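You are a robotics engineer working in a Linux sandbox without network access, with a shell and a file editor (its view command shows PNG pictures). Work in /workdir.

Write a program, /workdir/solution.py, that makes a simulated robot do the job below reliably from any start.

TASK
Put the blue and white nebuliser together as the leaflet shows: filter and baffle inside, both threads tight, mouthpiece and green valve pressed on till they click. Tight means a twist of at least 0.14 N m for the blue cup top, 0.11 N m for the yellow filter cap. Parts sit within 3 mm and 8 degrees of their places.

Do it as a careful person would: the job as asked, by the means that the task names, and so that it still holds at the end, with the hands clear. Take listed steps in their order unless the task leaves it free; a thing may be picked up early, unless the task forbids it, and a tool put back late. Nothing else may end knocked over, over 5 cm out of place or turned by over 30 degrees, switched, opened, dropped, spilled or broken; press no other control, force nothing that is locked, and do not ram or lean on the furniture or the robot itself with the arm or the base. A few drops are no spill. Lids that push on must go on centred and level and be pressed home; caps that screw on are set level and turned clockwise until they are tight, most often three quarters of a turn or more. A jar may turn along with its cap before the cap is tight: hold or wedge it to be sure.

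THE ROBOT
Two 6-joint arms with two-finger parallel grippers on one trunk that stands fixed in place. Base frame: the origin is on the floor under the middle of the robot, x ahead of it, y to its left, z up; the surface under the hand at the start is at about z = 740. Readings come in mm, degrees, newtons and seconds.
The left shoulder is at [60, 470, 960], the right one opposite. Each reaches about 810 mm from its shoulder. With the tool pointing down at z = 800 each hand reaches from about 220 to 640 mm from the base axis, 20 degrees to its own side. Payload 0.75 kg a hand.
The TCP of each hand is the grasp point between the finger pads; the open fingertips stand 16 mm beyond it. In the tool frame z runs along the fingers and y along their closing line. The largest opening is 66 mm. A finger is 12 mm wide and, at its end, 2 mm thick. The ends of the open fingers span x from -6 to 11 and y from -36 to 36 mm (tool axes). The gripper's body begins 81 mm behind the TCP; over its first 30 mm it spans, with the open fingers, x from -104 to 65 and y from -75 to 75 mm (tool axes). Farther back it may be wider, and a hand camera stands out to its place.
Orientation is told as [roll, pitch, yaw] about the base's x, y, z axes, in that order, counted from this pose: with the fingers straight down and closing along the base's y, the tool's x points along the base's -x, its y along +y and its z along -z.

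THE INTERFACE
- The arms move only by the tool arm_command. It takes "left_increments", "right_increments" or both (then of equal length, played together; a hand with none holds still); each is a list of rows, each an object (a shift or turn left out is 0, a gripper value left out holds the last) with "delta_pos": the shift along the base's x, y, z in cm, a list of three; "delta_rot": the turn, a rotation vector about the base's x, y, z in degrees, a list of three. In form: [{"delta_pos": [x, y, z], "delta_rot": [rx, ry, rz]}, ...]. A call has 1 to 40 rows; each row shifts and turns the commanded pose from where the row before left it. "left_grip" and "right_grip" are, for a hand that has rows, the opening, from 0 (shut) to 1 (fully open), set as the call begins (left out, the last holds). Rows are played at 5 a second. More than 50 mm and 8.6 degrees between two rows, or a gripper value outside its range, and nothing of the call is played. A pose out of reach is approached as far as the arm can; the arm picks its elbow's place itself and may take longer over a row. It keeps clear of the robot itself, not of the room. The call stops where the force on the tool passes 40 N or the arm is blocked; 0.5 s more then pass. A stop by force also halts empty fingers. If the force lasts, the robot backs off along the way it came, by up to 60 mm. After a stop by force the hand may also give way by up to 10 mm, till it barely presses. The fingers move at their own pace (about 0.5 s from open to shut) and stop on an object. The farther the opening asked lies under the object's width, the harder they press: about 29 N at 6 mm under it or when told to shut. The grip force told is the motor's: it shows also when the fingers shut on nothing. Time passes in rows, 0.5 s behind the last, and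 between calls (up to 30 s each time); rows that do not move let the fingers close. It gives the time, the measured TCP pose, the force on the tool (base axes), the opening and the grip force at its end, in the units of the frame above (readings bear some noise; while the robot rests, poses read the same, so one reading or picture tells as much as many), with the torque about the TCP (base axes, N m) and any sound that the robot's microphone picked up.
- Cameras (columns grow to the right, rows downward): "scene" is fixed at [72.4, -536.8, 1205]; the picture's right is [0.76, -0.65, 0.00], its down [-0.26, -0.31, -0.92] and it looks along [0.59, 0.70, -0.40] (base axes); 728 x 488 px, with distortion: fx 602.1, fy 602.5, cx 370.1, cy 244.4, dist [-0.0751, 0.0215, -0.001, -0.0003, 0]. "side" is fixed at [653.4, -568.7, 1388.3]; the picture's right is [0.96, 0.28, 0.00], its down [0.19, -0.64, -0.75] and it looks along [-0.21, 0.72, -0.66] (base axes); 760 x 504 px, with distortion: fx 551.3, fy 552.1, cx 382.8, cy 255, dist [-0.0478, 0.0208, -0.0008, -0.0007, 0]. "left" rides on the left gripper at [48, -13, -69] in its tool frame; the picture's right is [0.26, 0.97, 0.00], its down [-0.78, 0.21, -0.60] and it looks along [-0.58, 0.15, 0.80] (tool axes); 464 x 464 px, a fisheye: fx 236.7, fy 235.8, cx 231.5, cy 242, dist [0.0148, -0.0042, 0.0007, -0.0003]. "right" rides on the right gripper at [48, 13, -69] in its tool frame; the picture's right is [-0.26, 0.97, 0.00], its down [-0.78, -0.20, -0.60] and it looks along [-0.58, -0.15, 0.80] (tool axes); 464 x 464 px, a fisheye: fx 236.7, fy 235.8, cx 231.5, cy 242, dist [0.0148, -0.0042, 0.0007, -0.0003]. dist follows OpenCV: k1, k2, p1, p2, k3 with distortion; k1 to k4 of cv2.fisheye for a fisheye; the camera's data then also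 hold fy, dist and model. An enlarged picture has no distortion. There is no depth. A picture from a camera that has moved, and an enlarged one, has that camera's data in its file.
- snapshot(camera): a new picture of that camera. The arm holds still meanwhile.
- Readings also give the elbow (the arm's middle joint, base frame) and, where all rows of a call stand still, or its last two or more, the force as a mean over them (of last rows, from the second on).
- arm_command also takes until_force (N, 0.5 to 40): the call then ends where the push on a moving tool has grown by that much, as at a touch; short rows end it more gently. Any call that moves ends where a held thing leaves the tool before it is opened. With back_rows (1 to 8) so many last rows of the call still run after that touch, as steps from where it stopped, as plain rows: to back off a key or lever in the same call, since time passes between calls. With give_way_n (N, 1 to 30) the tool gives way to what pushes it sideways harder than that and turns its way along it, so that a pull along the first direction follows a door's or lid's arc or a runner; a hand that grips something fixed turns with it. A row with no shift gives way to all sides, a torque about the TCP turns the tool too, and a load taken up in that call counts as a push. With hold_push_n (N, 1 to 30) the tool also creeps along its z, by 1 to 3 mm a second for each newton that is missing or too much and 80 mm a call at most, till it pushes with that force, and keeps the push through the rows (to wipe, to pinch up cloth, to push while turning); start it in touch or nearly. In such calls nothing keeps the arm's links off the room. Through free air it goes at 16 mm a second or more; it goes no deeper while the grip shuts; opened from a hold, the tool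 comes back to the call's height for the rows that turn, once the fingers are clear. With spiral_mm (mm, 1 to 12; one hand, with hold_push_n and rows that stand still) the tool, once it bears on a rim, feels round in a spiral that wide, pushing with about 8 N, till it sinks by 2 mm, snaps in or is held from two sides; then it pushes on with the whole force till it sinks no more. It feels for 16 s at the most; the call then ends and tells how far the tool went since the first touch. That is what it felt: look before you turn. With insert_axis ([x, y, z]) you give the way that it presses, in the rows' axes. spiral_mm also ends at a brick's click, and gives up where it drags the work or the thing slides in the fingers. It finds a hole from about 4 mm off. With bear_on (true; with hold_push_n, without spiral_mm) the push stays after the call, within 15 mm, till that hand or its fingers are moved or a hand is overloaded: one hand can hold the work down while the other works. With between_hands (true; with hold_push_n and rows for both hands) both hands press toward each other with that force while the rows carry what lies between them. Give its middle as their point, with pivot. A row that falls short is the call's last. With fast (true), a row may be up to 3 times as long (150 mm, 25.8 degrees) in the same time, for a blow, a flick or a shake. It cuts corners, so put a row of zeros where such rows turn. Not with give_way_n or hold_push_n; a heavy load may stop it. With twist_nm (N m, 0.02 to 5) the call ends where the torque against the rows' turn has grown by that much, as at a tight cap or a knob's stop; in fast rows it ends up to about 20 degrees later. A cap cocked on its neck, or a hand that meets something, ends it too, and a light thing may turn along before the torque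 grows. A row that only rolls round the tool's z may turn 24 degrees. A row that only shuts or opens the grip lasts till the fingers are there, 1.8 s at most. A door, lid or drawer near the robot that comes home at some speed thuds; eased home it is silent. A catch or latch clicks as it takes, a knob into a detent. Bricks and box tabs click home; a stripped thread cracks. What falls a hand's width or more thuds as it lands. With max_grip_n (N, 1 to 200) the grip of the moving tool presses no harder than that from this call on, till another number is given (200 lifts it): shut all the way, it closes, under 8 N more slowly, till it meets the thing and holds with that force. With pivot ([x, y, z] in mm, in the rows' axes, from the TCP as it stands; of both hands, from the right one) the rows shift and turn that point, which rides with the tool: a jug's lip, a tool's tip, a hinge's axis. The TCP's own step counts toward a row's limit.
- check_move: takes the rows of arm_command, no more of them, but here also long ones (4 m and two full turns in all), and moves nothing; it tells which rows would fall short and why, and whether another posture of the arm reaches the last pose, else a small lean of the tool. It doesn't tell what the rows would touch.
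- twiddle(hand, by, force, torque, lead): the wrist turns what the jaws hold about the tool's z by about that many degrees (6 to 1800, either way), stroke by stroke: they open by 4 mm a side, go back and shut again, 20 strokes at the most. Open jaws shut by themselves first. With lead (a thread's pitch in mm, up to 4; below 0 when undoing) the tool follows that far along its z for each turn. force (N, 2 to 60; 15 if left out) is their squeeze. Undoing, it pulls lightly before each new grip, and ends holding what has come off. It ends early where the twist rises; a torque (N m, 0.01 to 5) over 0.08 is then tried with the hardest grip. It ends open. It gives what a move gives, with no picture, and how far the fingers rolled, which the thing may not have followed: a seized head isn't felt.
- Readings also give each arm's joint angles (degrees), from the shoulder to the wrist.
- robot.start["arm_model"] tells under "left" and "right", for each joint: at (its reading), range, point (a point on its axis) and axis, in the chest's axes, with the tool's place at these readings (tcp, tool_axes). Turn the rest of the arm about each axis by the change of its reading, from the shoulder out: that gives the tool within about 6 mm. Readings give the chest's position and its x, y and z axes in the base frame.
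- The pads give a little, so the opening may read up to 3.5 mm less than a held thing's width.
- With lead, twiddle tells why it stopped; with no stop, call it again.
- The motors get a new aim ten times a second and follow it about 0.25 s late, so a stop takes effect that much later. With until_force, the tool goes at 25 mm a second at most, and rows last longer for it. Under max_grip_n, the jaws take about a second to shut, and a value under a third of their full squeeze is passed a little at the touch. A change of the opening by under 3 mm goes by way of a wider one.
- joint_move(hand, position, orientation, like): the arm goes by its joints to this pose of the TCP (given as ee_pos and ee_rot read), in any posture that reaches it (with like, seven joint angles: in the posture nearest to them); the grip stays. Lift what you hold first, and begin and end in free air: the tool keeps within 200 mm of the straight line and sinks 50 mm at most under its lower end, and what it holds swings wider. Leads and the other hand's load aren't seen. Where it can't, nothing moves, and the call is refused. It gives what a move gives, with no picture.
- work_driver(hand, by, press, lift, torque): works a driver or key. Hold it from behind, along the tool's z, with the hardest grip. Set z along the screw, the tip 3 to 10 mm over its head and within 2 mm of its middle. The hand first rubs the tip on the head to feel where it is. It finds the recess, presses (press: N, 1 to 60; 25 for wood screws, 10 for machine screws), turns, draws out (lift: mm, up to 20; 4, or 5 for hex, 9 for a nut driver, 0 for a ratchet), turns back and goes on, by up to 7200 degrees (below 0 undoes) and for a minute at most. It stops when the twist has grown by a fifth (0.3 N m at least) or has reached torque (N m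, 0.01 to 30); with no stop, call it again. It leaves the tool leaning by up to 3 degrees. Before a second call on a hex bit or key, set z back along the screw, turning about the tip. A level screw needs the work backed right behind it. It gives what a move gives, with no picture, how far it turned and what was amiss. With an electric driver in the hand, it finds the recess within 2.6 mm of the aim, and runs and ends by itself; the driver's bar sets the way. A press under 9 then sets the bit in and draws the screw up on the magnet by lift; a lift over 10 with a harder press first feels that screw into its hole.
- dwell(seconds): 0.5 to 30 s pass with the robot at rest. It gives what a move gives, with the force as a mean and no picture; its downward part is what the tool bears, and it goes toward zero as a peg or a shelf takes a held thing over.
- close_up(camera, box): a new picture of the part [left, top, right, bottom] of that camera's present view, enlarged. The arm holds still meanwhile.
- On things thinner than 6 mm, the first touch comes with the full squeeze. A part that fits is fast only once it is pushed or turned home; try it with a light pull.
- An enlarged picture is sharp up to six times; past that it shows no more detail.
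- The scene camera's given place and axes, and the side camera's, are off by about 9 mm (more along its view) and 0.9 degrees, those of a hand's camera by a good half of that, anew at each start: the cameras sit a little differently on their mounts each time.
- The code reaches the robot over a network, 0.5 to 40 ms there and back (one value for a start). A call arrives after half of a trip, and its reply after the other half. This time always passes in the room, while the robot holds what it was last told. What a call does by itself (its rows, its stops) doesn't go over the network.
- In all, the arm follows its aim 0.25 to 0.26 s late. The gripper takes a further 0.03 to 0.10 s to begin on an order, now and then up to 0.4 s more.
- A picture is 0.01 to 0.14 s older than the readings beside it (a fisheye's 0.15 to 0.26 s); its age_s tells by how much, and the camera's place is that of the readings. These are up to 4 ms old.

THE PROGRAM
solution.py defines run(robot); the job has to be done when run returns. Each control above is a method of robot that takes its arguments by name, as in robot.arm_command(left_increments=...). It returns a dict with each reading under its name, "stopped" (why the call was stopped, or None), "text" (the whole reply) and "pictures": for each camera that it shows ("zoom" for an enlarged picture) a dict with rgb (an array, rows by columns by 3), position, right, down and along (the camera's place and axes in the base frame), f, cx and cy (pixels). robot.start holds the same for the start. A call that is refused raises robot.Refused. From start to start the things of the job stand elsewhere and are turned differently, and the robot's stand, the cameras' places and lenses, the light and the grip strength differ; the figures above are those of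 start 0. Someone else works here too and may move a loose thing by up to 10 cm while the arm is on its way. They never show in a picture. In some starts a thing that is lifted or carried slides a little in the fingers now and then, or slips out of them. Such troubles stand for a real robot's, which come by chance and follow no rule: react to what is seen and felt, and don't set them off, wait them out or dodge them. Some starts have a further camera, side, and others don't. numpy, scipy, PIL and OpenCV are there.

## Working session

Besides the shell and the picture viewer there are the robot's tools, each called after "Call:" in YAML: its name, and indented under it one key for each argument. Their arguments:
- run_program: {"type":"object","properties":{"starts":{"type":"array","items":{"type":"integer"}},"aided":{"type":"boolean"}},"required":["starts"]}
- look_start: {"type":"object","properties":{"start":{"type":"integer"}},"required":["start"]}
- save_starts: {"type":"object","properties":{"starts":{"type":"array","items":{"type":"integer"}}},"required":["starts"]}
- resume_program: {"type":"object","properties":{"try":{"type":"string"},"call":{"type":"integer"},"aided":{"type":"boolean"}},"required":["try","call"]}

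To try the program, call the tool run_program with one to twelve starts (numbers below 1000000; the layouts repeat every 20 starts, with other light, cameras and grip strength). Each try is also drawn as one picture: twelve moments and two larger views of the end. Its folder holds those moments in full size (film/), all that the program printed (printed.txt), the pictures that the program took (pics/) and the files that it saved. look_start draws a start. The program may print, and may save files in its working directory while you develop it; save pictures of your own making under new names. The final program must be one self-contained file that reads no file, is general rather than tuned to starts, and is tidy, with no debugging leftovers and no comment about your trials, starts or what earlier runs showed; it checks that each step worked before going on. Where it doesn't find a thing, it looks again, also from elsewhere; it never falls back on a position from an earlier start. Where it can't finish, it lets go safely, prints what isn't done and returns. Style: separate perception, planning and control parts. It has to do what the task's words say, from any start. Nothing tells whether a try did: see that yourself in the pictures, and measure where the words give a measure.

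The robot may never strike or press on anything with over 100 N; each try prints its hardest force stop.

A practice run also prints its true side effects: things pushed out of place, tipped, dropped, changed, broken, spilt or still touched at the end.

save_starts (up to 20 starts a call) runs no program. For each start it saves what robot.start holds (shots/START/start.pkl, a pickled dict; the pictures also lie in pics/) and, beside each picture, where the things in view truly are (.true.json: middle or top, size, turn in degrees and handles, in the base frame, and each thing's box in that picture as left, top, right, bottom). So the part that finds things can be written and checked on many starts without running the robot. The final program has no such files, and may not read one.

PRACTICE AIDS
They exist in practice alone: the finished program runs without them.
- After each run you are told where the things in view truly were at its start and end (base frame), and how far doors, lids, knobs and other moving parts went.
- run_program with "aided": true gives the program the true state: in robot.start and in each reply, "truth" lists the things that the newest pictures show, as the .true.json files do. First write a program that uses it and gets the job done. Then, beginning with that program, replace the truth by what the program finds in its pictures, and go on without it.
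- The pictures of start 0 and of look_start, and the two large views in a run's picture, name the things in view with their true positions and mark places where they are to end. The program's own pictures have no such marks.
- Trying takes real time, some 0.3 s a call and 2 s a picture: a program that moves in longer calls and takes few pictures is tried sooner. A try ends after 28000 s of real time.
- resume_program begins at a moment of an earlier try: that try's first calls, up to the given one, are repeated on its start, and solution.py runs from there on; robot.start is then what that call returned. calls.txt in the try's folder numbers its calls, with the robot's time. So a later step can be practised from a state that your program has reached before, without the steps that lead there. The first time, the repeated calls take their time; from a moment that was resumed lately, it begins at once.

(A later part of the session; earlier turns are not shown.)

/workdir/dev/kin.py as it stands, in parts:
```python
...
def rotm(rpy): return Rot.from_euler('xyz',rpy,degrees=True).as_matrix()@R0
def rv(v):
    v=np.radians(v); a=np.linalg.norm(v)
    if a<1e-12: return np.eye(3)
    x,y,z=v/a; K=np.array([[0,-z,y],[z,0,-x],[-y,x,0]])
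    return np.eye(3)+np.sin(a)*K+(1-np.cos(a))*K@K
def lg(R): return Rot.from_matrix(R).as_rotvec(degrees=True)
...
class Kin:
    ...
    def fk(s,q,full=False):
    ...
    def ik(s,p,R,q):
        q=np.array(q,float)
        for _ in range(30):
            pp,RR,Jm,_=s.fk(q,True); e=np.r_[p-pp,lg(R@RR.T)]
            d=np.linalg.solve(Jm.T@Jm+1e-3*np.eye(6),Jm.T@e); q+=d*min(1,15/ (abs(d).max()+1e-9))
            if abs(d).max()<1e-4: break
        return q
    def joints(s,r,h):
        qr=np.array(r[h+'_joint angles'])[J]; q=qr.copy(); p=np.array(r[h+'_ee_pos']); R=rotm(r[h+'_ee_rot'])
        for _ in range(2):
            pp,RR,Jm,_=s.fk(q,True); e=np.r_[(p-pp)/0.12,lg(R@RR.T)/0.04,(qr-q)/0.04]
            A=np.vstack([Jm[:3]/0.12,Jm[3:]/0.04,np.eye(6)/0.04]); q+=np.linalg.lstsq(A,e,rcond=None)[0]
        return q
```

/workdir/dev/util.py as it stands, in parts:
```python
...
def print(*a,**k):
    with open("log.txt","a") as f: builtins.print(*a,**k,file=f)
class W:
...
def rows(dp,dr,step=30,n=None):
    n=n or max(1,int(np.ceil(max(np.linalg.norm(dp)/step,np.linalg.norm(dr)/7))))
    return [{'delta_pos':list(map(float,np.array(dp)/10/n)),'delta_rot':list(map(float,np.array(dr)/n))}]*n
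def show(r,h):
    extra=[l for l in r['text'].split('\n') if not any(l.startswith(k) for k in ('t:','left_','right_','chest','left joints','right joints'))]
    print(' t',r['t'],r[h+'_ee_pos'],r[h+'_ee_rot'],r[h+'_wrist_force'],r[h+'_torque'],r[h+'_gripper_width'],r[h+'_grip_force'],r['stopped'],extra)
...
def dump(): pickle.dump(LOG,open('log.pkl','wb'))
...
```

```bash
cd /workdir; head -30 runs/007_start3/log.txt | cut -c1-260; cat > /tmp/t8.py <<'E'
import sys; sys.path.insert(0,'/workdir/dev')
from kin import *; import pickle
np.set_printoptions(suppress=True,linewidth=190,precision=2)
for run in('007_start3','007_start6'):
  L=pickle.load(open(f'runs/{run}/log.pkl','rb'))
  for h in('left','right'):
    K=Kin(L[0][2],h); rows=[]; p=None
    for n,k,r in L[1:]:
        if n=='joint_move':
            if k['hand']!=h: p=None; continue
            p=np.array(k['position'],float); R=rotm(k['orientation'])
        elif p is None: continue
        elif n=='arm_command':
            for row in k[h+'_increments']: p=p+np.array(row['delta_pos'])*10; R=rv(row['delta_rot'])@R
        q=K.joints(r,h); qc=K.ik(p,R,q); _,_,Jm,pt=K.fk(q,True)
        tau=Jm[:3].T@np.array(r[h+'_wrist_force'])*180/np.pi/1000+Jm[3:].T@np.array(r[h+'_torque'])
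        rows.append((n,q,qc,tau))
    q=np.array([r[1] for r in rows]); qc=np.array([r[2] for r in rows]); tau=np.array([r[3] for r in rows]); lag=qc-q; dq=np.diff(q,axis=0,prepend=q[:1])
    print(run,h)
    for j in range(6):
        A=np.c_[tau[:,j],np.ones(len(q))]; c=np.linalg.lstsq(A,lag[:,j],rcond=None)[0]
        up=dq[:,j]>.3; dn=dq[:,j]<-.3
        print(' j',j,'fit',c,'res %.3f'%(lag[:,j]-A@c).std(),'up %.2f %.2f dn %.2f %.2f'%(lag[up,j].mean(),lag[up,j].std(),lag[dn,j].mean(),lag[dn,j].std()),'tau up %.2f %.2f dn %.2f %.2f'%(tau[up,j].mean(),tau[up,j].std(),tau[dn,j].mean(),tau[dn,j].std()))
    if run=='007_start3' and h=='left':
        for i in range(40): print(rows[i][0][:5],dq[i],lag[i],tau[i])
E
python /tmp/t8.py
```

```text
 t 1.2 [397.2, 123.7, 923.5] [0.8, 0.9, -0.2] [-2.9, 2.2, -0.6] [0.09, 0.01, 0.02] 65.9 0.1 None []
t: 1.2
left_ee_pos: [397.2, 123.7, 923.5]
left_ee_rot: [0.8, 0.9, -0.2]
left_wrist_force: [-2.9, 2.2, -0.6]
left_torque: [0.09, 0.01, 0.02]
left_gripper_width: 65.9
left_grip_force: 0.1
left_joint angles: [45.7, 28.7, 0.0, 75.2, 0.1, 77.4, 45.5]
left_elbow: [196.9, 330.1, 1194.9]
right_ee_pos: [384.0, -161.3, 975.6]
right_ee_rot: [-0.6, 0.7, 0.3]
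right_wrist_force: [-0.9, -1.0, 0.4]
right_torque: [0.05, 0.0, -0.03]
right_gripper_width: 65.9
right_grip_force: 0.1
right_joint angles: [43.6, 19.1, 0.0, 80.2, 0.0, 81.6, 43.3]
right_elbow: [171.9, -362.9, 1224.0]
chest position: [-0.2, 0.0, 960.1]
chest axes: [[1.0, 0.0, 0.0], [0.0, 1.0, 0.0], [0.0, 0.0, 1.0]]
goto [400.6  82.5 882.2] t 2.4 [397.1, 86.4, 873.8] [4.4, -0.5, -0.8] [-1.7, 3.4, 0.1] [0.08, 0.08, 0.03] 65.9 0.0 None []
goto [416.4  55.5 902.5] t 3.3 [414.4, 58.9, 893.4] [-3.0, 2.7, 0.3] [-3.6, 3.5, -0.4] [-0.08, -0.08, 0.02] 65.9 0.1 None []
goto [396.6  65.8 896.1] t 4.1 [392.9, 67.7, 875.9] [1.4, 0.5, -0.5] [2.6, -3.6, -1.0] [0.07, 0.0, 0.01] 65.9 0.0 None []
goto [397.6  58.1 902. ] t 4.8 [395.0, 62.7, 893.0] [0.7, 0.5, 0.4] [-1.8, 2.4, 0.2] [-0.05, -0.07, -0.03] 65.9 0.0 None []
goto [423.1  71.2 902.1] t 5.5 [422.6, 74.6, 892.5] [-0.8, -1.8, 3.9] [1.6, -0.7, -0.1] [-0.01, 0.09, 0.01] 65.9 0.0 None []
goto [400.8  40.8 906.2] t 6.5 [397.8, 44.0, 899.0] [2.9, 1.3, 3.2] [-3.0, 4.0, -0.7] [0.0, -0.04, 0.02] 65.9 0.1 None []
goto [390.8  60.6 899.2] t 10.8 [388.4, 62.9, 881.5] [0.7, 1.9, 1.2] [3.0, -4.1, -0.3] [0.03, 0.04, 0.02] 65.9 0.0 None []
goto [400.7  58.1 902.7] t 11.5 [396.7, 59.4, 895.8] [0.5, 0.8, 0.5] [-2.7, 3.3, 0.1] [-0.1, -0.04, 0.02] 65.9 0.1 None []
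goto [382.4  76.  909.2] t 12.2 [380.0, 77.1, 892.4] [4.0, -1.2, 2.5] [3.6, -3.8, 0.0] [0.03, 0.04, 0.0] 65.9 0.2 None []
goto [384.6  39.1 917.8] t 13.2 [384.1, 42.7, 911.0] [4.0, 3.6, 0.0] [-3.4, 3.9, -0.6] [0.0, -0.05, 0.02] 65.9 0.0 None []
007_start3 left
 j 0 fit [-0.09  0.05] res 0.167 up 0.11 0.15 dn 0.00 0.16 tau up 0.04 0.28 dn -0.00 0.21
 j 1 fit [ 0.62 -0.98] res 0.787 up -0.09 0.28 dn -1.64 0.58 tau up 0.19 0.30 dn -0.00 0.30
 j 2 fit [-0.54 -0.64] res 0.336 up -0.05 0.27 dn -1.14 0.37 tau up -1.06 0.36 dn 0.83 0.30
 j 3 fit [-0.57 -0.  ] res 0.248 up 0.25 0.14 dn -0.22 0.14 tau up -0.03 0.09 dn 0.03 0.11
 j 4 fit [0.33 0.1 ] res 0.363 up 0.39 0.30 dn -0.26 0.31 tau up 0.34 0.46 dn -0.43 0.64
 j 5 fit [2.4  0.07] res 0.294 up 0.31 0.17 dn -0.20 0.15 tau up 0.00 0.02 dn -0.00 0.02
joint [0. 0. 0. 0. 0. 0.] [ 0.1  -0.2  -0.96 -0.07 -0.02  0.3 ] [0.24 0.49 1.22 0.06 0.79 0.02]
arm_c [ 4.24  9.85 -7.25 -3.42 -0.72  4.52] [ 0.12 -0.31 -1.13 -0.37  0.23  0.35] [-0.52  0.38  1.13 -0.14  0.85  0.02]
arm_c [ -2.21   3.59 -10.4    7.42   3.33  -2.61] [ 0.02 -0.33 -1.13  0.18  0.38  0.07] [0.22 0.44 1.26 0.04 0.89 0.01]
arm_c [ 2.84 -2.49  7.88 -4.61 -3.61  2.79] [-0.06 -2.02 -0.34 -0.32  0.09  0.16] [ 0.14  0.2  -0.89  0.01 -0.84  0.01]
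arm_c [-0.02 -0.07 -3.25  0.5   2.87  0.73] [ 0.01 -0.15 -1.47  0.22  0.46  0.24] [-0.04  0.01  0.64 -0.05  0.52 -0.03]
arm_c [-2.76 -0.02  0.17 -0.9  -2.79  0.96] [ 0.26 -0.99 -0.04 -0.17 -0.45  0.25] [-0.39 -0.   -0.33 -0.07 -0.26  0.01]
arm_c [  3.99   6.   -12.21   0.33  11.02   3.11] [-0.07  0.5  -2.32  0.08  1.18  0.19] [-0.09  0.66  1.32 -0.05  0.96  0.02]
dwell [ 0.    0.13 -0.27  0.    0.12  0.1 ] [-0.07  0.37 -2.05  0.08  1.05  0.09] [ 0.07  0.75  1.26 -0.01  0.83 -0.02]
arm_c [-1.11 -5.87 14.17  1.69 -9.63 -3.49] [-0.13 -2.23  0.54  0.23 -0.89 -0.18] [ 0.11 -0.19 -1.24  0.07 -0.97  0.02]
arm_c [-0.19  0.49 -3.7  -0.73  2.4  -0.7 ] [-0.12 -0.19 -1.   -0.34  0.29 -0.22] [-0.02  0.12  0.95  0.03  0.75  0.02]
arm_c [ 1.62 -4.06  8.03 -3.73 -2.29  4.5 ] [-0.07 -1.98  0.17 -0.17 -0.31 -0.04] [-0.2  -0.3  -1.38 -0.1  -0.99 -0.  ]
arm_c [  0.54   9.3  -20.4    3.78  13.9   -2.9 ] [ 0.09 -0.34 -0.72  0.26 -0.04 -0.1 ] [0.17 0.54 1.26 0.03 0.98 0.02]
arm_c [-1.34 -1.5   8.08  0.05 -8.2  -1.77] [-0.11 -2.09 -0.08 -0.04 -0.33 -0.34] [-0.18 -0.09 -1.41 -0.05 -1.27  0.01]
arm_c [-0.29 -2.44  4.6  -1.04 -3.07  0.06] [-0.32 -2.39  0.36 -0.16 -0.65 -0.  ] [ 0.19 -0.05 -1.33  0.1  -1.16  0.01]
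dwell [-0.04 -0.14  0.21 -0.03 -0.12  0.04] [-0.28 -2.25  0.15 -0.13 -0.53 -0.04] [ 0.04  0.04 -0.96  0.1  -0.84  0.05]
arm_c [-3.53  0.2  -2.89  4.09 -0.82 -0.13] [ 0.21 -0.08 -1.52  0.21  0.14 -0.09] [-0.08  0.23  1.04 -0.04  0.89  0.  ]
arm_c [-0.9  -1.05  3.6  -0.2   0.15 -6.83] [-0.1  -2.05 -0.41 -0.14  0.61 -0.32] [-0.46 -0.02 -1.3  -0.09 -1.21  0.01]
arm_c [ 3.8   0.75 -3.49 -2.39  0.56  5.28] [-0.15 -0.11 -1.52 -0.45  0.69  0.36] [0.66 0.55 1.35 0.19 0.93 0.03]
arm_c [-0.09  0.12  2.29 -0.29 -1.03  0.52] [ 0.03 -1.59  0.08 -0.39 -0.39  0.46] [-0.33 -0.38 -0.91 -0.06 -0.59  0.01]
arm_c [ 1.26 -1.53  4.7  -0.63  0.01  0.96] [ 0.07 -2.19  0.24 -0.13 -0.15  0.39] [-0.46  0.12 -1.1  -0.16 -1.07  0.03]
arm_c [-3.61  0.4  -7.09  0.93  2.61 -5.08] [-0.   -0.05 -1.43  0.31  0.5  -0.32] [ 0.2   0.33  1.13  0.02  0.85 -0.02]
dwell [ 0.03  0.1  -0.2   0.01  0.13 -0.04] [-0.03 -0.15 -1.23  0.3   0.37 -0.28] [-0.08  0.17  0.86 -0.06  0.67  0.01]
arm_c [ 1.76  0.7   1.89 -0.23 -3.94  4.62] [ 0.04 -0.05 -0.63 -0.37  0.09  0.4 ] [ 0.05 -0.74 -0.45  0.05  0.01  0.05]
arm_c [ 0.4   0.09  0.19 -0.31  1.91  0.08] [ 0.19 -0.6  -0.74 -0.11  0.23 -0.04] [-0.06 -0.01  0.23 -0.01  0.16 -0.03]
arm_c [-1.54 -3.36  5.36  0.01 -1.91 -2.38] [ 0.02 -1.94 -0.09  0.09 -0.36 -0.47] [-0.07 -0.47 -1.37  0.01 -0.92 -0.02]
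arm_c [ 4.63  1.17  0.05 -0.67 -2.97  5.69] [-0.12 -0.67 -0.15 -0.04 -0.88  0.23] [-0.17  0.09  0.98 -0.05  0.88 -0.03]
arm_c [-25.93  -0.31  -0.54  -1.14   4.05 -22.42] [ 0.27 -0.17 -0.99 -0.03  0.25  0.15] [ 0.43 -0.03  0.73  0.21  0.61 -0.01]
arm_c [  2.17  -0.29  10.01   0.11 -12.18  -4.04] [ 0.   -1.85 -0.33  0.26 -0.26 -0.32] [-0.25  0.41 -1.04 -0.16 -0.96 -0.02]
arm_c [ 0.   -1.5  -0.2   0.54  4.4   0.81] [-0.13 -1.89 -0.86 -0.    0.3   0.49] [ 0.1   0.51 -0.16 -0.01 -0.4  -0.02]
arm_c [ 0.01 -0.1  -1.78  0.1   0.71  2.14] [ 0.26 -1.17 -0.68 -0.   -0.13  0.19] [-0.42  0.64  0.45 -0.2   0.03 -0.02]
arm_c [ 2.77 -0.48  4.1  -2.12 -2.33  6.98] [-0.06 -1.94 -0.13 -0.21 -0.05  0.17] [ 0.11 -0.4  -1.56  0.   -0.98  0.01]
arm_c [-4.16 -0.48 -1.33  3.38 -0.18 -5.28] [-0.13 -1.93 -0.95  0.38  0.21 -0.47] [-0.13  0.88  0.25 -0.1  -0.25 -0.02]
dwell [-0.03 -0.06 -0.28  0.13  0.12 -0.09] [-0.1  -1.87 -0.66  0.25  0.09 -0.38] [ 0.07  0.41  0.06 -0.02 -0.19 -0.03]
arm_c [ 0.54 -0.86  0.45  0.06  1.79 -3.44] [ 0.12 -2.2   0.14 -0.1   0.02 -0.14] [ 0.54 -0.28 -1.47  0.26 -1.11  0.02]
arm_c [ 0.73  0.73 -1.76 -0.21  0.31  0.71] [ 0.21 -0.26 -1.   -0.23  0.28  0.2 ] [ 0.18 -0.13  0.75  0.09  0.6  -0.  ]
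arm_c [ 1.68  1.93 -1.17 -5.52 -2.59  1.99] [ 0.1  -0.49 -0.55 -0.3  -0.41  0.45] [0.06 0.18 1.01 0.1  0.78 0.01]
arm_c [ -1.63   4.69 -14.88   5.07  13.91  -0.7 ] [-0.17  0.1  -1.7   0.42  0.83 -0.04] [ 0.04  0.12  0.89  0.02  0.74 -0.01]
arm_c [ -0.03  -5.88  17.97  -0.12 -13.65  -0.89] [-0.08 -2.12  0.21 -0.05 -0.4  -0.14] [ 0.3  -0.21 -1.17  0.19 -0.8  -0.  ]
arm_c [ 0.33 -0.13 -1.73  0.26  2.4   0.12] [ 0.19 -1.5  -0.96  0.09  0.32  0.44] [ 0.08  0.95  0.62 -0.03 -0.   -0.02]
dwell [ 0.02 -0.04 -0.17  0.03  0.09  0.01] [ 0.17 -1.45 -0.79  0.07  0.23  0.43] [ 0.11  0.36  0.23  0.01 -0.02 -0.04]
007_start3 right
 j 0 fit [-0.1   0.07] res 0.196 up 0.15 0.21 dn 0.03 0.14 tau up 0.06 0.26 dn 0.05 0.19
 j 1 fit [ 0.93 -1.21] res 0.776 up -0.28 0.38 dn -1.75 0.52 tau up 0.31 0.32 dn -0.02 0.29
 j 2 fit [-0.43 -0.46] res 0.339 up 0.03 0.28 dn -0.97 0.38 tau up -1.02 0.51 dn 1.09 0.37
 j 3 fit [-0.66  0.01] res 0.269 up 0.24 0.17 dn -0.27 0.13 tau up -0.01 0.11 dn 0.06 0.09
 j 4 fit [0.24 0.03] res 0.319 up 0.29 0.25 dn -0.26 0.28 tau up 0.42 0.70 dn -0.68 0.52
 j 5 fit [3.05 0.13] res 0.282 up 0.34 0.22 dn -0.03 0.26 tau up 0.01 0.02 dn -0.00 0.02
007_start6 left
 j 0 fit [-0.14  0.11] res 0.167 up 0.14 0.19 dn 0.11 0.15 tau up 0.03 0.21 dn -0.10 0.18
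 j 1 fit [ 0.6  -0.98] res 0.765 up -0.10 0.24 dn -1.67 0.49 tau up 0.22 0.47 dn -0.03 0.43
 j 2 fit [-0.5  -0.71] res 0.444 up -0.10 0.41 dn -1.28 0.47 tau up -1.21 0.39 dn 1.05 0.36
 j 3 fit [-0.7  -0.01] res 0.246 up 0.22 0.21 dn -0.17 0.15 tau up -0.04 0.10 dn 0.03 0.09
 j 4 fit [0.24 0.14] res 0.416 up 0.47 0.36 dn -0.17 0.31 tau up 0.48 0.57 dn -0.61 0.60
 j 5 fit [-0.66  0.11] res 0.287 up 0.33 0.16 dn -0.13 0.22 tau up -0.00 0.02 dn -0.00 0.02
007_start6 right
 j 0 fit [-0.04  0.03] res 0.170 up 0.11 0.14 dn -0.02 0.17 tau up -0.07 0.17 dn -0.13 0.25
 j 1 fit [ 0.8  -1.15] res 0.775 up -0.26 0.27 dn -1.72 0.54 tau up 0.30 0.42 dn -0.07 0.25
 j 2 fit [-0.43 -0.36] res 0.445 up 0.20 0.41 dn -0.97 0.41 tau up -1.11 0.42 dn 1.20 0.40
 j 3 fit [-0.24 -0.01] res 0.251 up 0.21 0.17 dn -0.19 0.14 tau up -0.05 0.09 dn -0.03 0.11
 j 4 fit [ 0.2  -0.08] res 0.338 up 0.16 0.33 dn -0.35 0.27 tau up 0.56 0.65 dn -0.75 0.52
 j 5 fit [-0.66  0.08] res 0.269 up 0.28 0.18 dn -0.14 0.20 tau up -0.01 0.02 dn -0.00 0.02
```

```bash
cd /workdir; cat > /tmp/t9.py <<'E'
import sys; sys.path.insert(0,'/workdir/dev')
from kin import *; import pickle
np.set_printoptions(suppress=True,linewidth=190,precision=2)
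D={}
for run in('007_start3','007_start6'):
  L=pickle.load(open(f'runs/{run}/log.pkl','rb'))
  for h in('left','right'):
    K=Kin(L[0][2],h); rows=[]; p=None
    for n,k,r in L[1:]:
        if n=='joint_move':
            if k['hand']!=h: p=None; continue
            p=np.array(k['position'],float); R=rotm(k['orientation'])
        elif p is None: continue
        elif n=='arm_command':
            for row in k[h+'_increments']: p=p+np.array(row['delta_pos'])*10; R=rv(row['delta_rot'])@R
        q=K.joints(r,h); qc=K.ik(p,R,q)
        rows.append((q,qc,np.r_[p-r[h+'_ee_pos'],lg(R@rotm(r[h+'_ee_rot']).T)]))
    D[run,h]=[np.array(x) for x in zip(*rows)]
a,b=D['007_start3','left'],D['007_start6','left']
for i in range(40): print(a[0][i],a[1][i]-a[0][i],b[1][i]-b[0][i],a[2][i]-b[2][i])
d=(a[1]-a[0])-(b[1]-b[0]); print(d.std(0),(a[2]-b[2]).std(0)); print(np.corrcoef(d.T)); d=a[2]-b[2]; print(np.corrcoef(d.T)); print([np.corrcoef(d[1:,j],d[:-1,j])[0,1].round(2) for j in range(6)])
E
python /tmp/t9.py
```

```text
[45.72 28.66 75.15  0.11 77.4  45.48] [ 0.1  -0.2  -0.96 -0.07 -0.02  0.3 ] [ 0.03 -0.3  -0.84  0.03 -0.5  -0.05] [-1.    0.7  -0.3   0.4   0.2   0.29]
[49.96 38.51 67.9  -3.31 76.68 50.  ] [ 0.12 -0.31 -1.13 -0.37  0.23  0.35] [ 0.2  -0.02 -1.07 -0.37 -0.09  0.45] [0.3 0.8 2.9 0.  0.  0. ]
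[47.75 42.1  57.5   4.11 80.01 47.39] [ 0.02 -0.33 -1.13  0.18  0.38  0.07] [ 0.03 -0.18 -0.97  0.41  0.12 -0.15] [ 0.6  0.6  2.1  0.1 -0.2  0.2]
[50.59 39.61 65.39 -0.5  76.4  50.18] [-0.06 -2.02 -0.34 -0.32  0.09  0.16] [ 0.03 -2.09  0.27 -0.32 -0.48  0.46] [ 1.2 -0.1  2.4  0.  -0.  -0.2]
[50.57 39.54 62.13 -0.01 79.27 50.92] [ 0.01 -0.15 -1.47  0.22  0.46  0.24] [ 0.09 -0.25 -1.26  0.02  0.48  0.59] [ 0.7 -0.8  0.2 -0.2  0.1 -0.3]
[47.81 39.52 62.3  -0.91 76.48 51.88] [ 0.26 -0.99 -0.04 -0.17 -0.45  0.25] [ 0.22 -1.1   0.06 -0.1  -0.34  0.33] [ 0.4  -0.7  -0.5   0.01 -0.1  -0.1 ]
[51.8  45.52 50.09 -0.58 87.5  54.99] [-0.07  0.5  -2.32  0.08  1.18  0.19] [ 0.05 -0.1  -1.14  0.08  0.22  0.26] [1.4  0.1  0.4  0.29 0.22 0.09]
[51.8  45.65 49.82 -0.58 87.62 55.09] [-0.07  0.37 -2.05  0.08  1.05  0.09] [ 0.07 -0.3  -0.74  0.03  0.02  0.27] [ 1.5   0.    0.5   0.29  0.22 -0.01]
[50.7  39.78 63.98  1.11 77.99 51.6 ] [-0.13 -2.23  0.54  0.23 -0.89 -0.18] [ 0.02 -2.06  0.33  0.39 -0.45 -0.37] [ 2.    0.6   0.4  -0.19 -0.4   0.31]
[50.51 40.27 60.29  0.38 80.39 50.9 ] [-0.12 -0.19 -1.   -0.34  0.29 -0.22] [ 0.13 -0.32 -1.18 -0.26  0.32 -0.1 ] [ 1.6  2.2 -2.1  0.3  0.2  0.1]
[52.13 36.21 68.32 -3.36 78.1  55.4 ] [-0.07 -1.98  0.17 -0.17 -0.31 -0.04] [ 0.08 -1.91 -0.13 -0.03 -0.09  0.05] [ 1.1  1.5 -0.8  0.1 -0.1  0. ]
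[52.67 45.51 47.92  0.43 92.   52.5 ] [ 0.09 -0.34 -0.72  0.26 -0.04 -0.1 ] [ 0.17  0.03 -1.61  0.1   0.68 -0.1 ] [-0.2   0.5  -1.1  -0.2   0.    0.11]
[51.33 44.01 55.99  0.48 83.8  50.73] [-0.11 -2.09 -0.08 -0.04 -0.33 -0.34] [ 0.15 -2.11 -0.14 -0.18 -0.33 -0.2 ] [ 1.3  1.6 -0.5 -0.1  0.2  0.1]
[51.04 41.57 60.6  -0.56 80.73 50.79] [-0.32 -2.39  0.36 -0.16 -0.65 -0.  ] [-0.   -2.42  0.57 -0.32 -0.58  0.17] [ 2.6  0.5  0.7 -0.3 -0.1  0.2]
[51.   41.43 60.8  -0.6  80.6  50.82] [-0.28 -2.25  0.15 -0.13 -0.53 -0.04] [ 0.01 -2.31  0.45 -0.14 -0.59  0.11] [ 2.7  0.9  0.9 -0.2 -0.1  0.1]
[47.47 41.63 57.91  3.49 79.79 50.69] [ 0.21 -0.08 -1.52  0.21  0.14 -0.09] [ 0.18 -0.31 -0.8   0.53 -0.45 -0.09] [ 1.1  -0.1   1.6   0.31 -0.18 -0.11]
[46.57 40.58 61.51  3.29 79.94 43.86] [-0.1  -2.05 -0.41 -0.14  0.61 -0.32] [-0.3  -2.41  0.69 -0.03 -0.13 -0.55] [ 0.3 -2.5  2.2  0.1 -0.1 -0. ]
[50.37 41.32 58.02  0.9  80.5  49.14] [-0.15 -0.11 -1.52 -0.45  0.69  0.36] [-0.31 -0.52 -0.52 -0.26 -0.09  0.16] [ 0.  -1.6  1.3  0.3 -0.  -0. ]
[50.28 41.44 60.31  0.6  79.47 49.66] [ 0.03 -1.59  0.08 -0.39 -0.39  0.46] [-0.08 -1.85  0.06 -0.11 -0.22  0.13] [ 0.  -0.2 -2.4  0.3 -0.1  0.2]
[51.54 39.91 65.01 -0.02 79.48 50.61] [ 0.07 -2.19  0.24 -0.13 -0.15  0.39] [ 0.05 -2.06  0.03 -0.29  0.24  0.4 ] [-0.2  -0.9   0.2  -0.3  -0.1   0.01]
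[47.94 40.32 57.92  0.91 82.09 45.54] [-0.   -0.05 -1.43  0.31  0.5  -0.32] [ 0.17  0.52 -2.55  0.25  1.   -0.27] [-0.5  2.8 -0.4  0.   0.1  0.1]
[47.96 40.41 57.72  0.93 82.22 45.5 ] [-0.03 -0.15 -1.23  0.3   0.37 -0.28] [ 0.14  0.43 -2.13  0.24  0.82 -0.19] [-0.1   2.1   0.7  -0.1  -0.09  0.1 ]
[49.72 41.11 59.61  0.69 78.29 50.12] [ 0.04 -0.05 -0.63 -0.37  0.09  0.4 ] [ 0.14 -0.14 -0.37 -0.42 -0.24  0.51] [0.6 0.6 0.5 0.1 0.2 0. ]
[50.12 41.2  59.8   0.39 80.2  50.2 ] [ 0.19 -0.6  -0.74 -0.11  0.23 -0.04] [ 0.   -0.63 -0.96  0.17  0.84 -0.11] [ 0.2 -1.3 -1.4 -0.1 -0.4 -0.2]
[48.58 37.84 65.16  0.4  78.29 47.82] [ 0.02 -1.94 -0.09  0.09 -0.36 -0.47] [-0.02 -2.25  0.46  0.26 -0.46 -0.16] [ 1.3  -1.2  -0.1   0.   -0.21 -0.4 ]
[53.21 39.01 65.21 -0.27 75.32 53.52] [-0.12 -0.67 -0.15 -0.04 -0.88  0.23] [ 0.1  -0.54  0.14 -0.35 -0.44  0.53] [ 2.6  -1.8   2.7  -0.9  -0.31 -0.02]
[27.28 38.7  64.68 -1.41 79.37 31.1 ] [ 0.27 -0.17 -0.99 -0.03  0.25  0.15] [ 0.33 -0.24 -1.32 -0.14  0.51  0.15] [-0.7   0.5  -2.2  -0.01  0.2   0.1 ]
[29.45 38.41 74.69 -1.3  67.19 27.06] [ 0.   -1.85 -0.33  0.26 -0.26 -0.32] [ 0.12 -1.56 -0.67  0.27 -0.09 -0.06] [-0.1  1.3  1.  -0.  -0.1 -0.1]
[29.45 36.91 74.49 -0.76 71.59 27.87] [-0.13 -1.89 -0.86 -0.    0.3   0.49] [ 0.01 -1.75 -1.38 -0.16  0.48  0.28] [-1.4  1.6 -1.2 -0.   0.2  0.4]
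[29.46 36.82 72.71 -0.66 72.3  30.01] [ 0.26 -1.17 -0.68 -0.   -0.13  0.19] [ 0.31 -1.16 -0.94 -0.05 -0.02  0.52] [-0.6  0.6 -1.1  0.   0.2 -0.3]
[32.23 36.34 76.81 -2.78 69.97 36.99] [-0.06 -1.94 -0.13 -0.21 -0.05  0.17] [ 0.   -1.91 -0.05 -0.37 -0.16  0.48] [ 0.    0.1   0.6  -0.1   0.09 -0.2 ]
[28.07 35.86 75.47  0.6  69.79 31.71] [-0.13 -1.93 -0.95  0.38  0.21 -0.47] [-0.02 -1.7  -1.03  0.36 -0.02 -0.16] [-0.4  1.2  1.6 -0.   0.1 -0.2]
[28.04 35.8  75.19  0.73 69.91 31.62] [-0.1  -1.87 -0.66  0.25  0.09 -0.38] [ 0.   -1.63 -0.65 -0.12 -0.19  0.03] [-0.6   0.1   2.2  -0.31  0.18 -0.2 ]
[28.58 34.94 75.64  0.79 71.7  28.18] [ 0.12 -2.2   0.14 -0.1   0.02 -0.14] [ 0.13 -2.18  0.56  0.03 -0.16 -0.41] [ 1.7 -0.3  2.2 -0.  -0.3  0.2]
[29.31 35.67 73.88  0.58 72.01 28.89] [ 0.21 -0.26 -1.   -0.23  0.28  0.2 ] [ 0.3  -0.38 -0.51 -0.16 -0.08  0.58] [ 1.4  0.4  1.3  0.  -0.1 -0.3]
[30.99 37.6  72.71 -4.94 69.42 30.88] [ 0.1  -0.49 -0.55 -0.3  -0.41  0.45] [-0.02 -0.27 -0.92 -0.41 -0.48  0.36] [-2.2  -0.3   0.2   0.01  0.2  -0.  ]
[29.36 42.29 57.83  0.13 83.33 30.18] [-0.17  0.1  -1.7   0.42  0.83 -0.04] [ 0.19 -0.14 -1.6   0.24  0.8   0.16] [ 1.4  2.4 -1.8 -0.1  0.2  0.2]
[29.33 36.42 75.8   0.01 69.68 29.29] [-0.08 -2.12  0.21 -0.05 -0.4  -0.14] [ 0.06 -2.06 -0.29 -0.01 -0.09 -0.12] [-0.6  1.9 -1.9  0.1  0.1  0.1]
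[29.66 36.29 74.07  0.27 72.08 29.41] [ 0.19 -1.5  -0.96  0.09  0.32  0.44] [-0.1  -1.45 -1.82  0.38  0.93  0.05] [-2.9  -0.2  -3.8   0.3   0.   -0.01]
[29.68 36.25 73.9   0.3  72.17 29.42] [ 0.17 -1.45 -0.79  0.07  0.23  0.43] [-0.14 -1.37 -1.67  0.35  0.9   0.03] [-2.8  -0.4  -3.4   0.3   0.   -0.01]
[0.16 0.24 0.48 0.17 0.39 0.25] [1.28 1.11 1.71 0.21 0.18 0.17]
[[ 1.    0.01 -0.02 -0.58  0.03  0.71]
 [ 0.01  1.   -0.67 -0.24  0.38  0.09]
 [-0.02 -0.67  1.    0.16 -0.83 -0.  ]
 [-0.58 -0.24  0.16  1.   -0.12 -0.6 ]
 [ 0.03  0.38 -0.83 -0.12  1.    0.  ]
 [ 0.71  0.09 -0.   -0.6   0.    1.  ]]
[[ 1.   -0.1   0.39 -0.3  -0.39  0.11]
 [-0.1   1.   -0.24  0.1   0.44  0.12]
 [ 0.39 -0.24  1.   -0.3  -0.33 -0.08]
 [-0.3   0.1  -0.3   1.    0.25  0.05]
 [-0.39  0.44 -0.33  0.25  1.    0.04]
 [ 0.11  0.12 -0.08  0.05  0.04  1.  ]]
[np.float64(0.35), np.float64(0.37), np.float64(0.41), np.float64(0.02), np.float64(-0.13), np.float64(0.14)]
```

```bash
cd /workdir; cat > solution.py <<'E'
import sys; sys.path.insert(0,'/workdir/dev')
from util import *
np.set_printoptions(suppress=True,precision=1)
def run(robot):
    w=W(robot); h='left'
    r=w.joint_move(hand=h,position=[400,120,960],orientation=[0,0,0]); p=np.array([400.,120,960])
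    def step(d,n=1,**k):
        nonlocal p
        p=p+d; r=w.arm_command(left_increments=rows(d,[0,0,0],n=n),**k); print(d,n,r['t'],np.array(r[h+'_ee_pos'])-p,r[h+'_ee_rot'],r['stopped'])
    for i in range(8): step(np.zeros(3))
    for i in range(12): step(np.array([0,-.3,0]))
    for i in range(25): step(np.array([0,0,-1.]))
    for i in range(10): step(np.array([0,0,-5.]))
    for i in range(6): step(np.array([0,0,-5.]),5)
    for i in range(6): step(np.array([0,0,-5.]),1,until_force=20)
    dump()
E
```

```text
(no output)
```

Call:
run_program:
  starts: [3]
  aided: true

```text
start 3: the program ran to its end; ended at 56 s after 68 calls; force stops 0; side effects: none; picture: runs/008_start3/film.png
truly, at the start (base frame, mm): nebuliser compressor middle [525.0, -7.0, 776.0], turned -87.0 degrees; white air filter middle [505.0, -205.0, 756.0], turned -90.0 degrees; medicine cup middle [591.0, 153.0, 775.0], turned -91.0 degrees; orange baffle middle [509.0, 155.0, 769.0], turned -91.0 degrees; yellow filter cap middle [585.0, -205.0, 757.0], turned -90.0 degrees; blue cup top middle [511.0, 248.0, 764.0], turned -91.0 degrees; white mouthpiece middle [588.0, 246.0, 765.0], turned -91.0 degrees; green valve cap middle [552.0, 202.0, 752.0], turned -91.0 degrees; air filter tray middle [545.0, -205.0, 746.0], turned -90.0 degrees; nebuliser parts tray middle [552.0, 202.0, 748.0], turned -91.0 degrees
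truly, at the end (base frame, mm): nebuliser compressor middle [525.0, -7.0, 776.0], turned -87.0 degrees; white air filter middle [505.0, -205.0, 756.0], turned -90.0 degrees; medicine cup middle [591.0, 153.0, 775.0], turned -91.0 degrees; orange baffle middle [509.0, 155.0, 769.0], turned -91.0 degrees; yellow filter cap middle [585.0, -205.0, 757.0], turned -90.0 degrees; blue cup top middle [511.0, 248.0, 764.0], turned -91.0 degrees; white mouthpiece middle [588.0, 246.0, 765.0], turned -91.0 degrees; green valve cap middle [552.0, 202.0, 752.0], turned -91.0 degrees; nebuliser parts tray middle [552.0, 202.0, 748.0], turned -91.0 degrees; air filter tray middle [545.0, -205.0, 746.0], turned -90.0 degrees; nebuliser leaflet middle [822.0, -32.0, 873.0], turned -84.0 degrees
```

```bash
cd /workdir; cat runs/008*/log.txt
```

```text
[0. 0. 0.] 1 1.9 [-1.6  2.2 -6.4] [0.5, 0.6, -0.2] None
[0. 0. 0.] 1 2.7 [-1.6  2.1 -6.5] [0.5, 0.6, -0.2] None
[0. 0. 0.] 1 3.4 [-1.6  2.1 -6.5] [0.5, 0.6, -0.2] None
[0. 0. 0.] 1 4.2 [-1.5  2.  -6.4] [0.5, 0.6, -0.2] None
[0. 0. 0.] 1 4.9 [-1.5  2.  -6.4] [0.5, 0.6, -0.2] None
[0. 0. 0.] 1 5.7 [-1.5  1.9 -6.4] [0.5, 0.6, -0.2] None
[0. 0. 0.] 1 6.4 [-1.4  1.9 -6.4] [0.5, 0.6, -0.2] None
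[0. 0. 0.] 1 7.2 [-1.4  1.8 -6.4] [0.5, 0.6, -0.2] None
[ 0.  -0.3  0. ] 1 7.9 [-1.4  2.1 -6.4] [0.5, 0.6, -0.1] None
[ 0.  -0.3  0. ] 1 8.7 [-1.4  2.4 -6.4] [0.5, 0.6, -0.1] None
[ 0.  -0.3  0. ] 1 9.4 [-1.4  2.6 -6.3] [0.5, 0.6, -0.1] None
[ 0.  -0.3  0. ] 1 10.1 [-1.4  3.  -6.6] [0.5, 0.6, -0.1] None
[ 0.  -0.3  0. ] 1 10.9 [-1.4  3.2 -6.6] [0.5, 0.6, -0.1] None
[ 0.  -0.3  0. ] 1 11.6 [-1.4  3.4 -6.6] [0.5, 0.6, -0.1] None
[ 0.  -0.3  0. ] 1 12.4 [-1.   2.9 -7.7] [0.5, 0.6, -0.1] None
[ 0.  -0.3  0. ] 1 13.1 [-0.9  3.1 -7.7] [0.5, 0.6, -0.1] None
[ 0.  -0.3  0. ] 1 13.8 [-1.3  3.  -6.8] [0.6, 0.7, -0.1] None
[ 0.  -0.3  0. ] 1 14.6 [-1.3  3.2 -6.8] [0.6, 0.7, -0.1] None
[ 0.  -0.3  0. ] 1 15.3 [-1.3  3.4 -6.7] [0.6, 0.7, -0.1] None
[ 0.  -0.3  0. ] 1 16.1 [-0.8  3.5 -7. ] [0.5, 0.6, -0.1] None
[ 0.  0. -1.] 1 16.8 [-1.   3.2 -6. ] [0.5, 0.6, -0.1] None
[ 0.  0. -1.] 1 17.6 [-0.9  3.2 -6.8] [0.7, 0.8, -0.1] None
[ 0.  0. -1.] 1 18.3 [-0.8  3.1 -6. ] [0.7, 0.8, -0.1] None
[ 0.  0. -1.] 1 19.1 [-0.3  2.3 -5.3] [0.5, 0.7, -0.1] None
[ 0.  0. -1.] 1 19.8 [ 0.   1.9 -4.5] [0.5, 0.6, -0.1] None
[ 0.  0. -1.] 1 20.5 [ 0.3  1.7 -4.3] [0.4, 0.5, -0.1] None
[ 0.  0. -1.] 1 21.3 [ 0.5  1.4 -3.7] [0.3, 0.4, -0.1] None
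[ 0.  0. -1.] 1 22.0 [-0.1  1.6 -4.4] [0.4, 0.5, -0.1] None
[ 0.  0. -1.] 1 22.8 [ 0.1  1.8 -4.7] [0.4, 0.5, -0.1] None
[ 0.  0. -1.] 1 23.5 [ 0.   1.8 -3.9] [0.4, 0.5, -0.1] None
[ 0.  0. -1.] 1 24.2 [-0.1  1.4 -3.3] [0.3, 0.4, -0.1] None
[ 0.  0. -1.] 1 25.0 [-0.1  1.7 -3.3] [0.3, 0.5, -0.1] None
[ 0.  0. -1.] 1 25.7 [-0.4  1.7 -3.4] [0.3, 0.5, -0.1] None
[ 0.  0. -1.] 1 26.5 [-0.1  1.5 -3.7] [0.3, 0.4, -0.1] None
[ 0.  0. -1.] 1 27.2 [-0.1  1.5 -3.2] [0.3, 0.4, -0.1] None
[ 0.  0. -1.] 1 28.0 [-0.8  1.9 -4.5] [0.4, 0.5, -0.1] None
[ 0.  0. -1.] 1 28.7 [-0.5  1.7 -4.1] [0.3, 0.4, -0.1] None
[ 0.  0. -1.] 1 29.5 [-0.7  1.9 -3.8] [0.3, 0.4, -0.1] None
[ 0.  0. -1.] 1 30.2 [-0.6  1.7 -4.4] [0.4, 0.6, -0.1] None
[ 0.  0. -1.] 1 30.9 [-0.3  1.5 -4.2] [0.4, 0.5, -0.1] None
[ 0.  0. -1.] 1 31.7 [-0.5  1.4 -4.4] [0.4, 0.5, -0.1] None
[ 0.  0. -1.] 1 32.4 [-0.8  1.8 -4.6] [0.4, 0.5, -0.1] None
[ 0.  0. -1.] 1 33.2 [-0.8  1.8 -3.8] [0.4, 0.5, -0.1] None
[ 0.  0. -1.] 1 33.9 [-0.7  1.9 -4.2] [0.4, 0.5, -0.1] None
[ 0.  0. -1.] 1 34.7 [-0.6  1.7 -3.8] [0.3, 0.5, -0.1] None
[ 0.  0. -5.] 1 35.4 [ 0.1  1.1 -2.2] [0.3, 0.4, -0.1] None
[ 0.  0. -5.] 1 36.1 [-0.1  1.3 -2. ] [0.3, 0.4, -0.1] None
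[ 0.  0. -5.] 1 36.9 [-0.3  1.4 -1.8] [0.2, 0.4, -0.1] None
[ 0.  0. -5.] 1 37.6 [-0.6  1.6 -2.5] [0.3, 0.4, -0.1] None
[ 0.  0. -5.] 1 38.4 [-0.7  1.7 -2.7] [0.3, 0.4, -0.1] None
[ 0.  0. -5.] 1 39.1 [-1.1  2.1 -2.6] [0.3, 0.4, -0.1] None
[ 0.  0. -5.] 1 39.9 [-1.3  2.4 -3.1] [0.3, 0.4, 0.0] None
[ 0.  0. -5.] 1 40.6 [-0.7  1.7 -2.9] [0.3, 0.4, 0.0] None
[ 0.  0. -5.] 1 41.3 [-1.2  2.2 -2.2] [0.3, 0.4, 0.0] None
[ 0.  0. -5.] 1 42.1 [-0.7  1.9 -3.4] [0.3, 0.4, 0.0] None
[ 0.  0. -5.] 5 43.6 [-0.9  1.7 -3.8] [0.3, 0.5, 0.0] None
[ 0.  0. -5.] 5 45.2 [-0.7  1.6 -3.2] [0.3, 0.4, 0.0] None
[ 0.  0. -5.] 5 46.7 [-1.   1.9 -3.5] [0.3, 0.4, 0.0] None
[ 0.  0. -5.] 5 48.3 [-0.8  1.6 -2.5] [0.3, 0.4, 0.0] None
[ 0.  0. -5.] 5 49.8 [-0.7  1.4 -3. ] [0.3, 0.4, 0.0] None
[ 0.  0. -5.] 5 51.3 [-1.2  2.1 -4.1] [0.4, 0.6, 0.0] None
[ 0.  0. -5.] 1 52.1 [-0.9  1.7 -3.1] [0.3, 0.4, 0.0] None
[ 0.  0. -5.] 1 52.8 [-0.9  1.4 -2.3] [0.3, 0.4, 0.0] None
[ 0.  0. -5.] 1 53.6 [-0.6  1.4 -2.4] [0.3, 0.4, 0.0] None
[ 0.  0. -5.] 1 54.3 [-0.7  1.2 -3. ] [0.3, 0.4, 0.0] None
[ 0.  0. -5.] 1 55.1 [-1.3  2.  -3.5] [0.4, 0.5, 0.0] None
[ 0.  0. -5.] 1 55.8 [-1.   1.4 -2.7] [0.2, 0.4, 0.0] None
```

```bash
cd /workdir; cat > solution.py <<'E'
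import sys; sys.path.insert(0,'/workdir/dev')
from util import *
from kin import Kin
np.set_printoptions(suppress=True,precision=2,linewidth=200)
def run(robot):
    w=W(robot); h='left'; K=Kin(robot.start,h)
    r=w.joint_move(hand=h,position=[380,100,820],orientation=[0,0,0]); p=np.array([380.,100,820])
    def step(d,n=1,**k):
        nonlocal p
        p=p+d; r=w.arm_command(left_increments=rows(d,[0,0,0],n=n),**k); q=K.joints(r,h)
        print(d,k,p,'lag',K.ik(p,rotm([0,0,0]),q)-q); show(r,h)
    step([0,0,-30],3,left_grip=0); w.snapshot(camera=h)
    step([0,0,-26],6)
    for i in range(9): step([0,0,-4],2)
    w.snapshot(camera=h)
    for i in range(9): step([0,0,4],2)
    step([0,0,30],3); step([0,0,-15],3); 
    step([0,0,-60],20,until_force=4); step([0,0,0],3)
    step([0,0,0],10,hold_push_n=8); step([0,0,0],3);
    step([0,0,0],15,hold_push_n=20); step([0,0,0],3);
    step([0,0,0],15,hold_push_n=20,bear_on=True); w.snapshot(camera=h); step([0,0,0],3);
    step([0,0,0],10,hold_push_n=2); step([0,0,0],3);
    step([0,0,30],5); step([0,0,-10],5)
    step([0,0,0],5,hold_push_n=15,spiral_mm=4); step([0,0,0],3); step([0,0,30],5)
    dump()
E
```

```text
(no output)
```

Call:
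run_program:
  starts: [3]
  aided: true

```text
start 3: the program ran to its end; ended at 70 s after 41 calls; force stops 0; side effects: none; picture: runs/009_start3/film.png
truly, at the start (base frame, mm): nebuliser compressor middle [525.0, -7.0, 776.0], turned -87.0 degrees; white air filter middle [505.0, -205.0, 756.0], turned -90.0 degrees; medicine cup middle [591.0, 153.0, 775.0], turned -91.0 degrees; orange baffle middle [509.0, 155.0, 769.0], turned -91.0 degrees; yellow filter cap middle [585.0, -205.0, 757.0], turned -90.0 degrees; blue cup top middle [511.0, 248.0, 764.0], turned -91.0 degrees; white mouthpiece middle [588.0, 246.0, 765.0], turned -91.0 degrees; green valve cap middle [552.0, 202.0, 752.0], turned -91.0 degrees; air filter tray middle [545.0, -205.0, 746.0], turned -90.0 degrees; nebuliser parts tray middle [552.0, 202.0, 748.0], turned -91.0 degrees
truly, at the end (base frame, mm): nebuliser compressor middle [525.0, -7.0, 776.0], turned -87.0 degrees; white air filter middle [505.0, -205.0, 756.0], turned -90.0 degrees; medicine cup middle [591.0, 153.0, 775.0], turned -91.0 degrees; orange baffle middle [509.0, 155.0, 769.0], turned -91.0 degrees; yellow filter cap middle [585.0, -205.0, 757.0], turned -90.0 degrees; blue cup top middle [511.0, 248.0, 764.0], turned -91.0 degrees; white mouthpiece middle [588.0, 246.0, 765.0], turned -91.0 degrees; green valve cap middle [552.0, 202.0, 752.0], turned -91.0 degrees; nebuliser parts tray middle [552.0, 202.0, 748.0], turned -91.0 degrees; air filter tray middle [545.0, -205.0, 746.0], turned -90.0 degrees
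```

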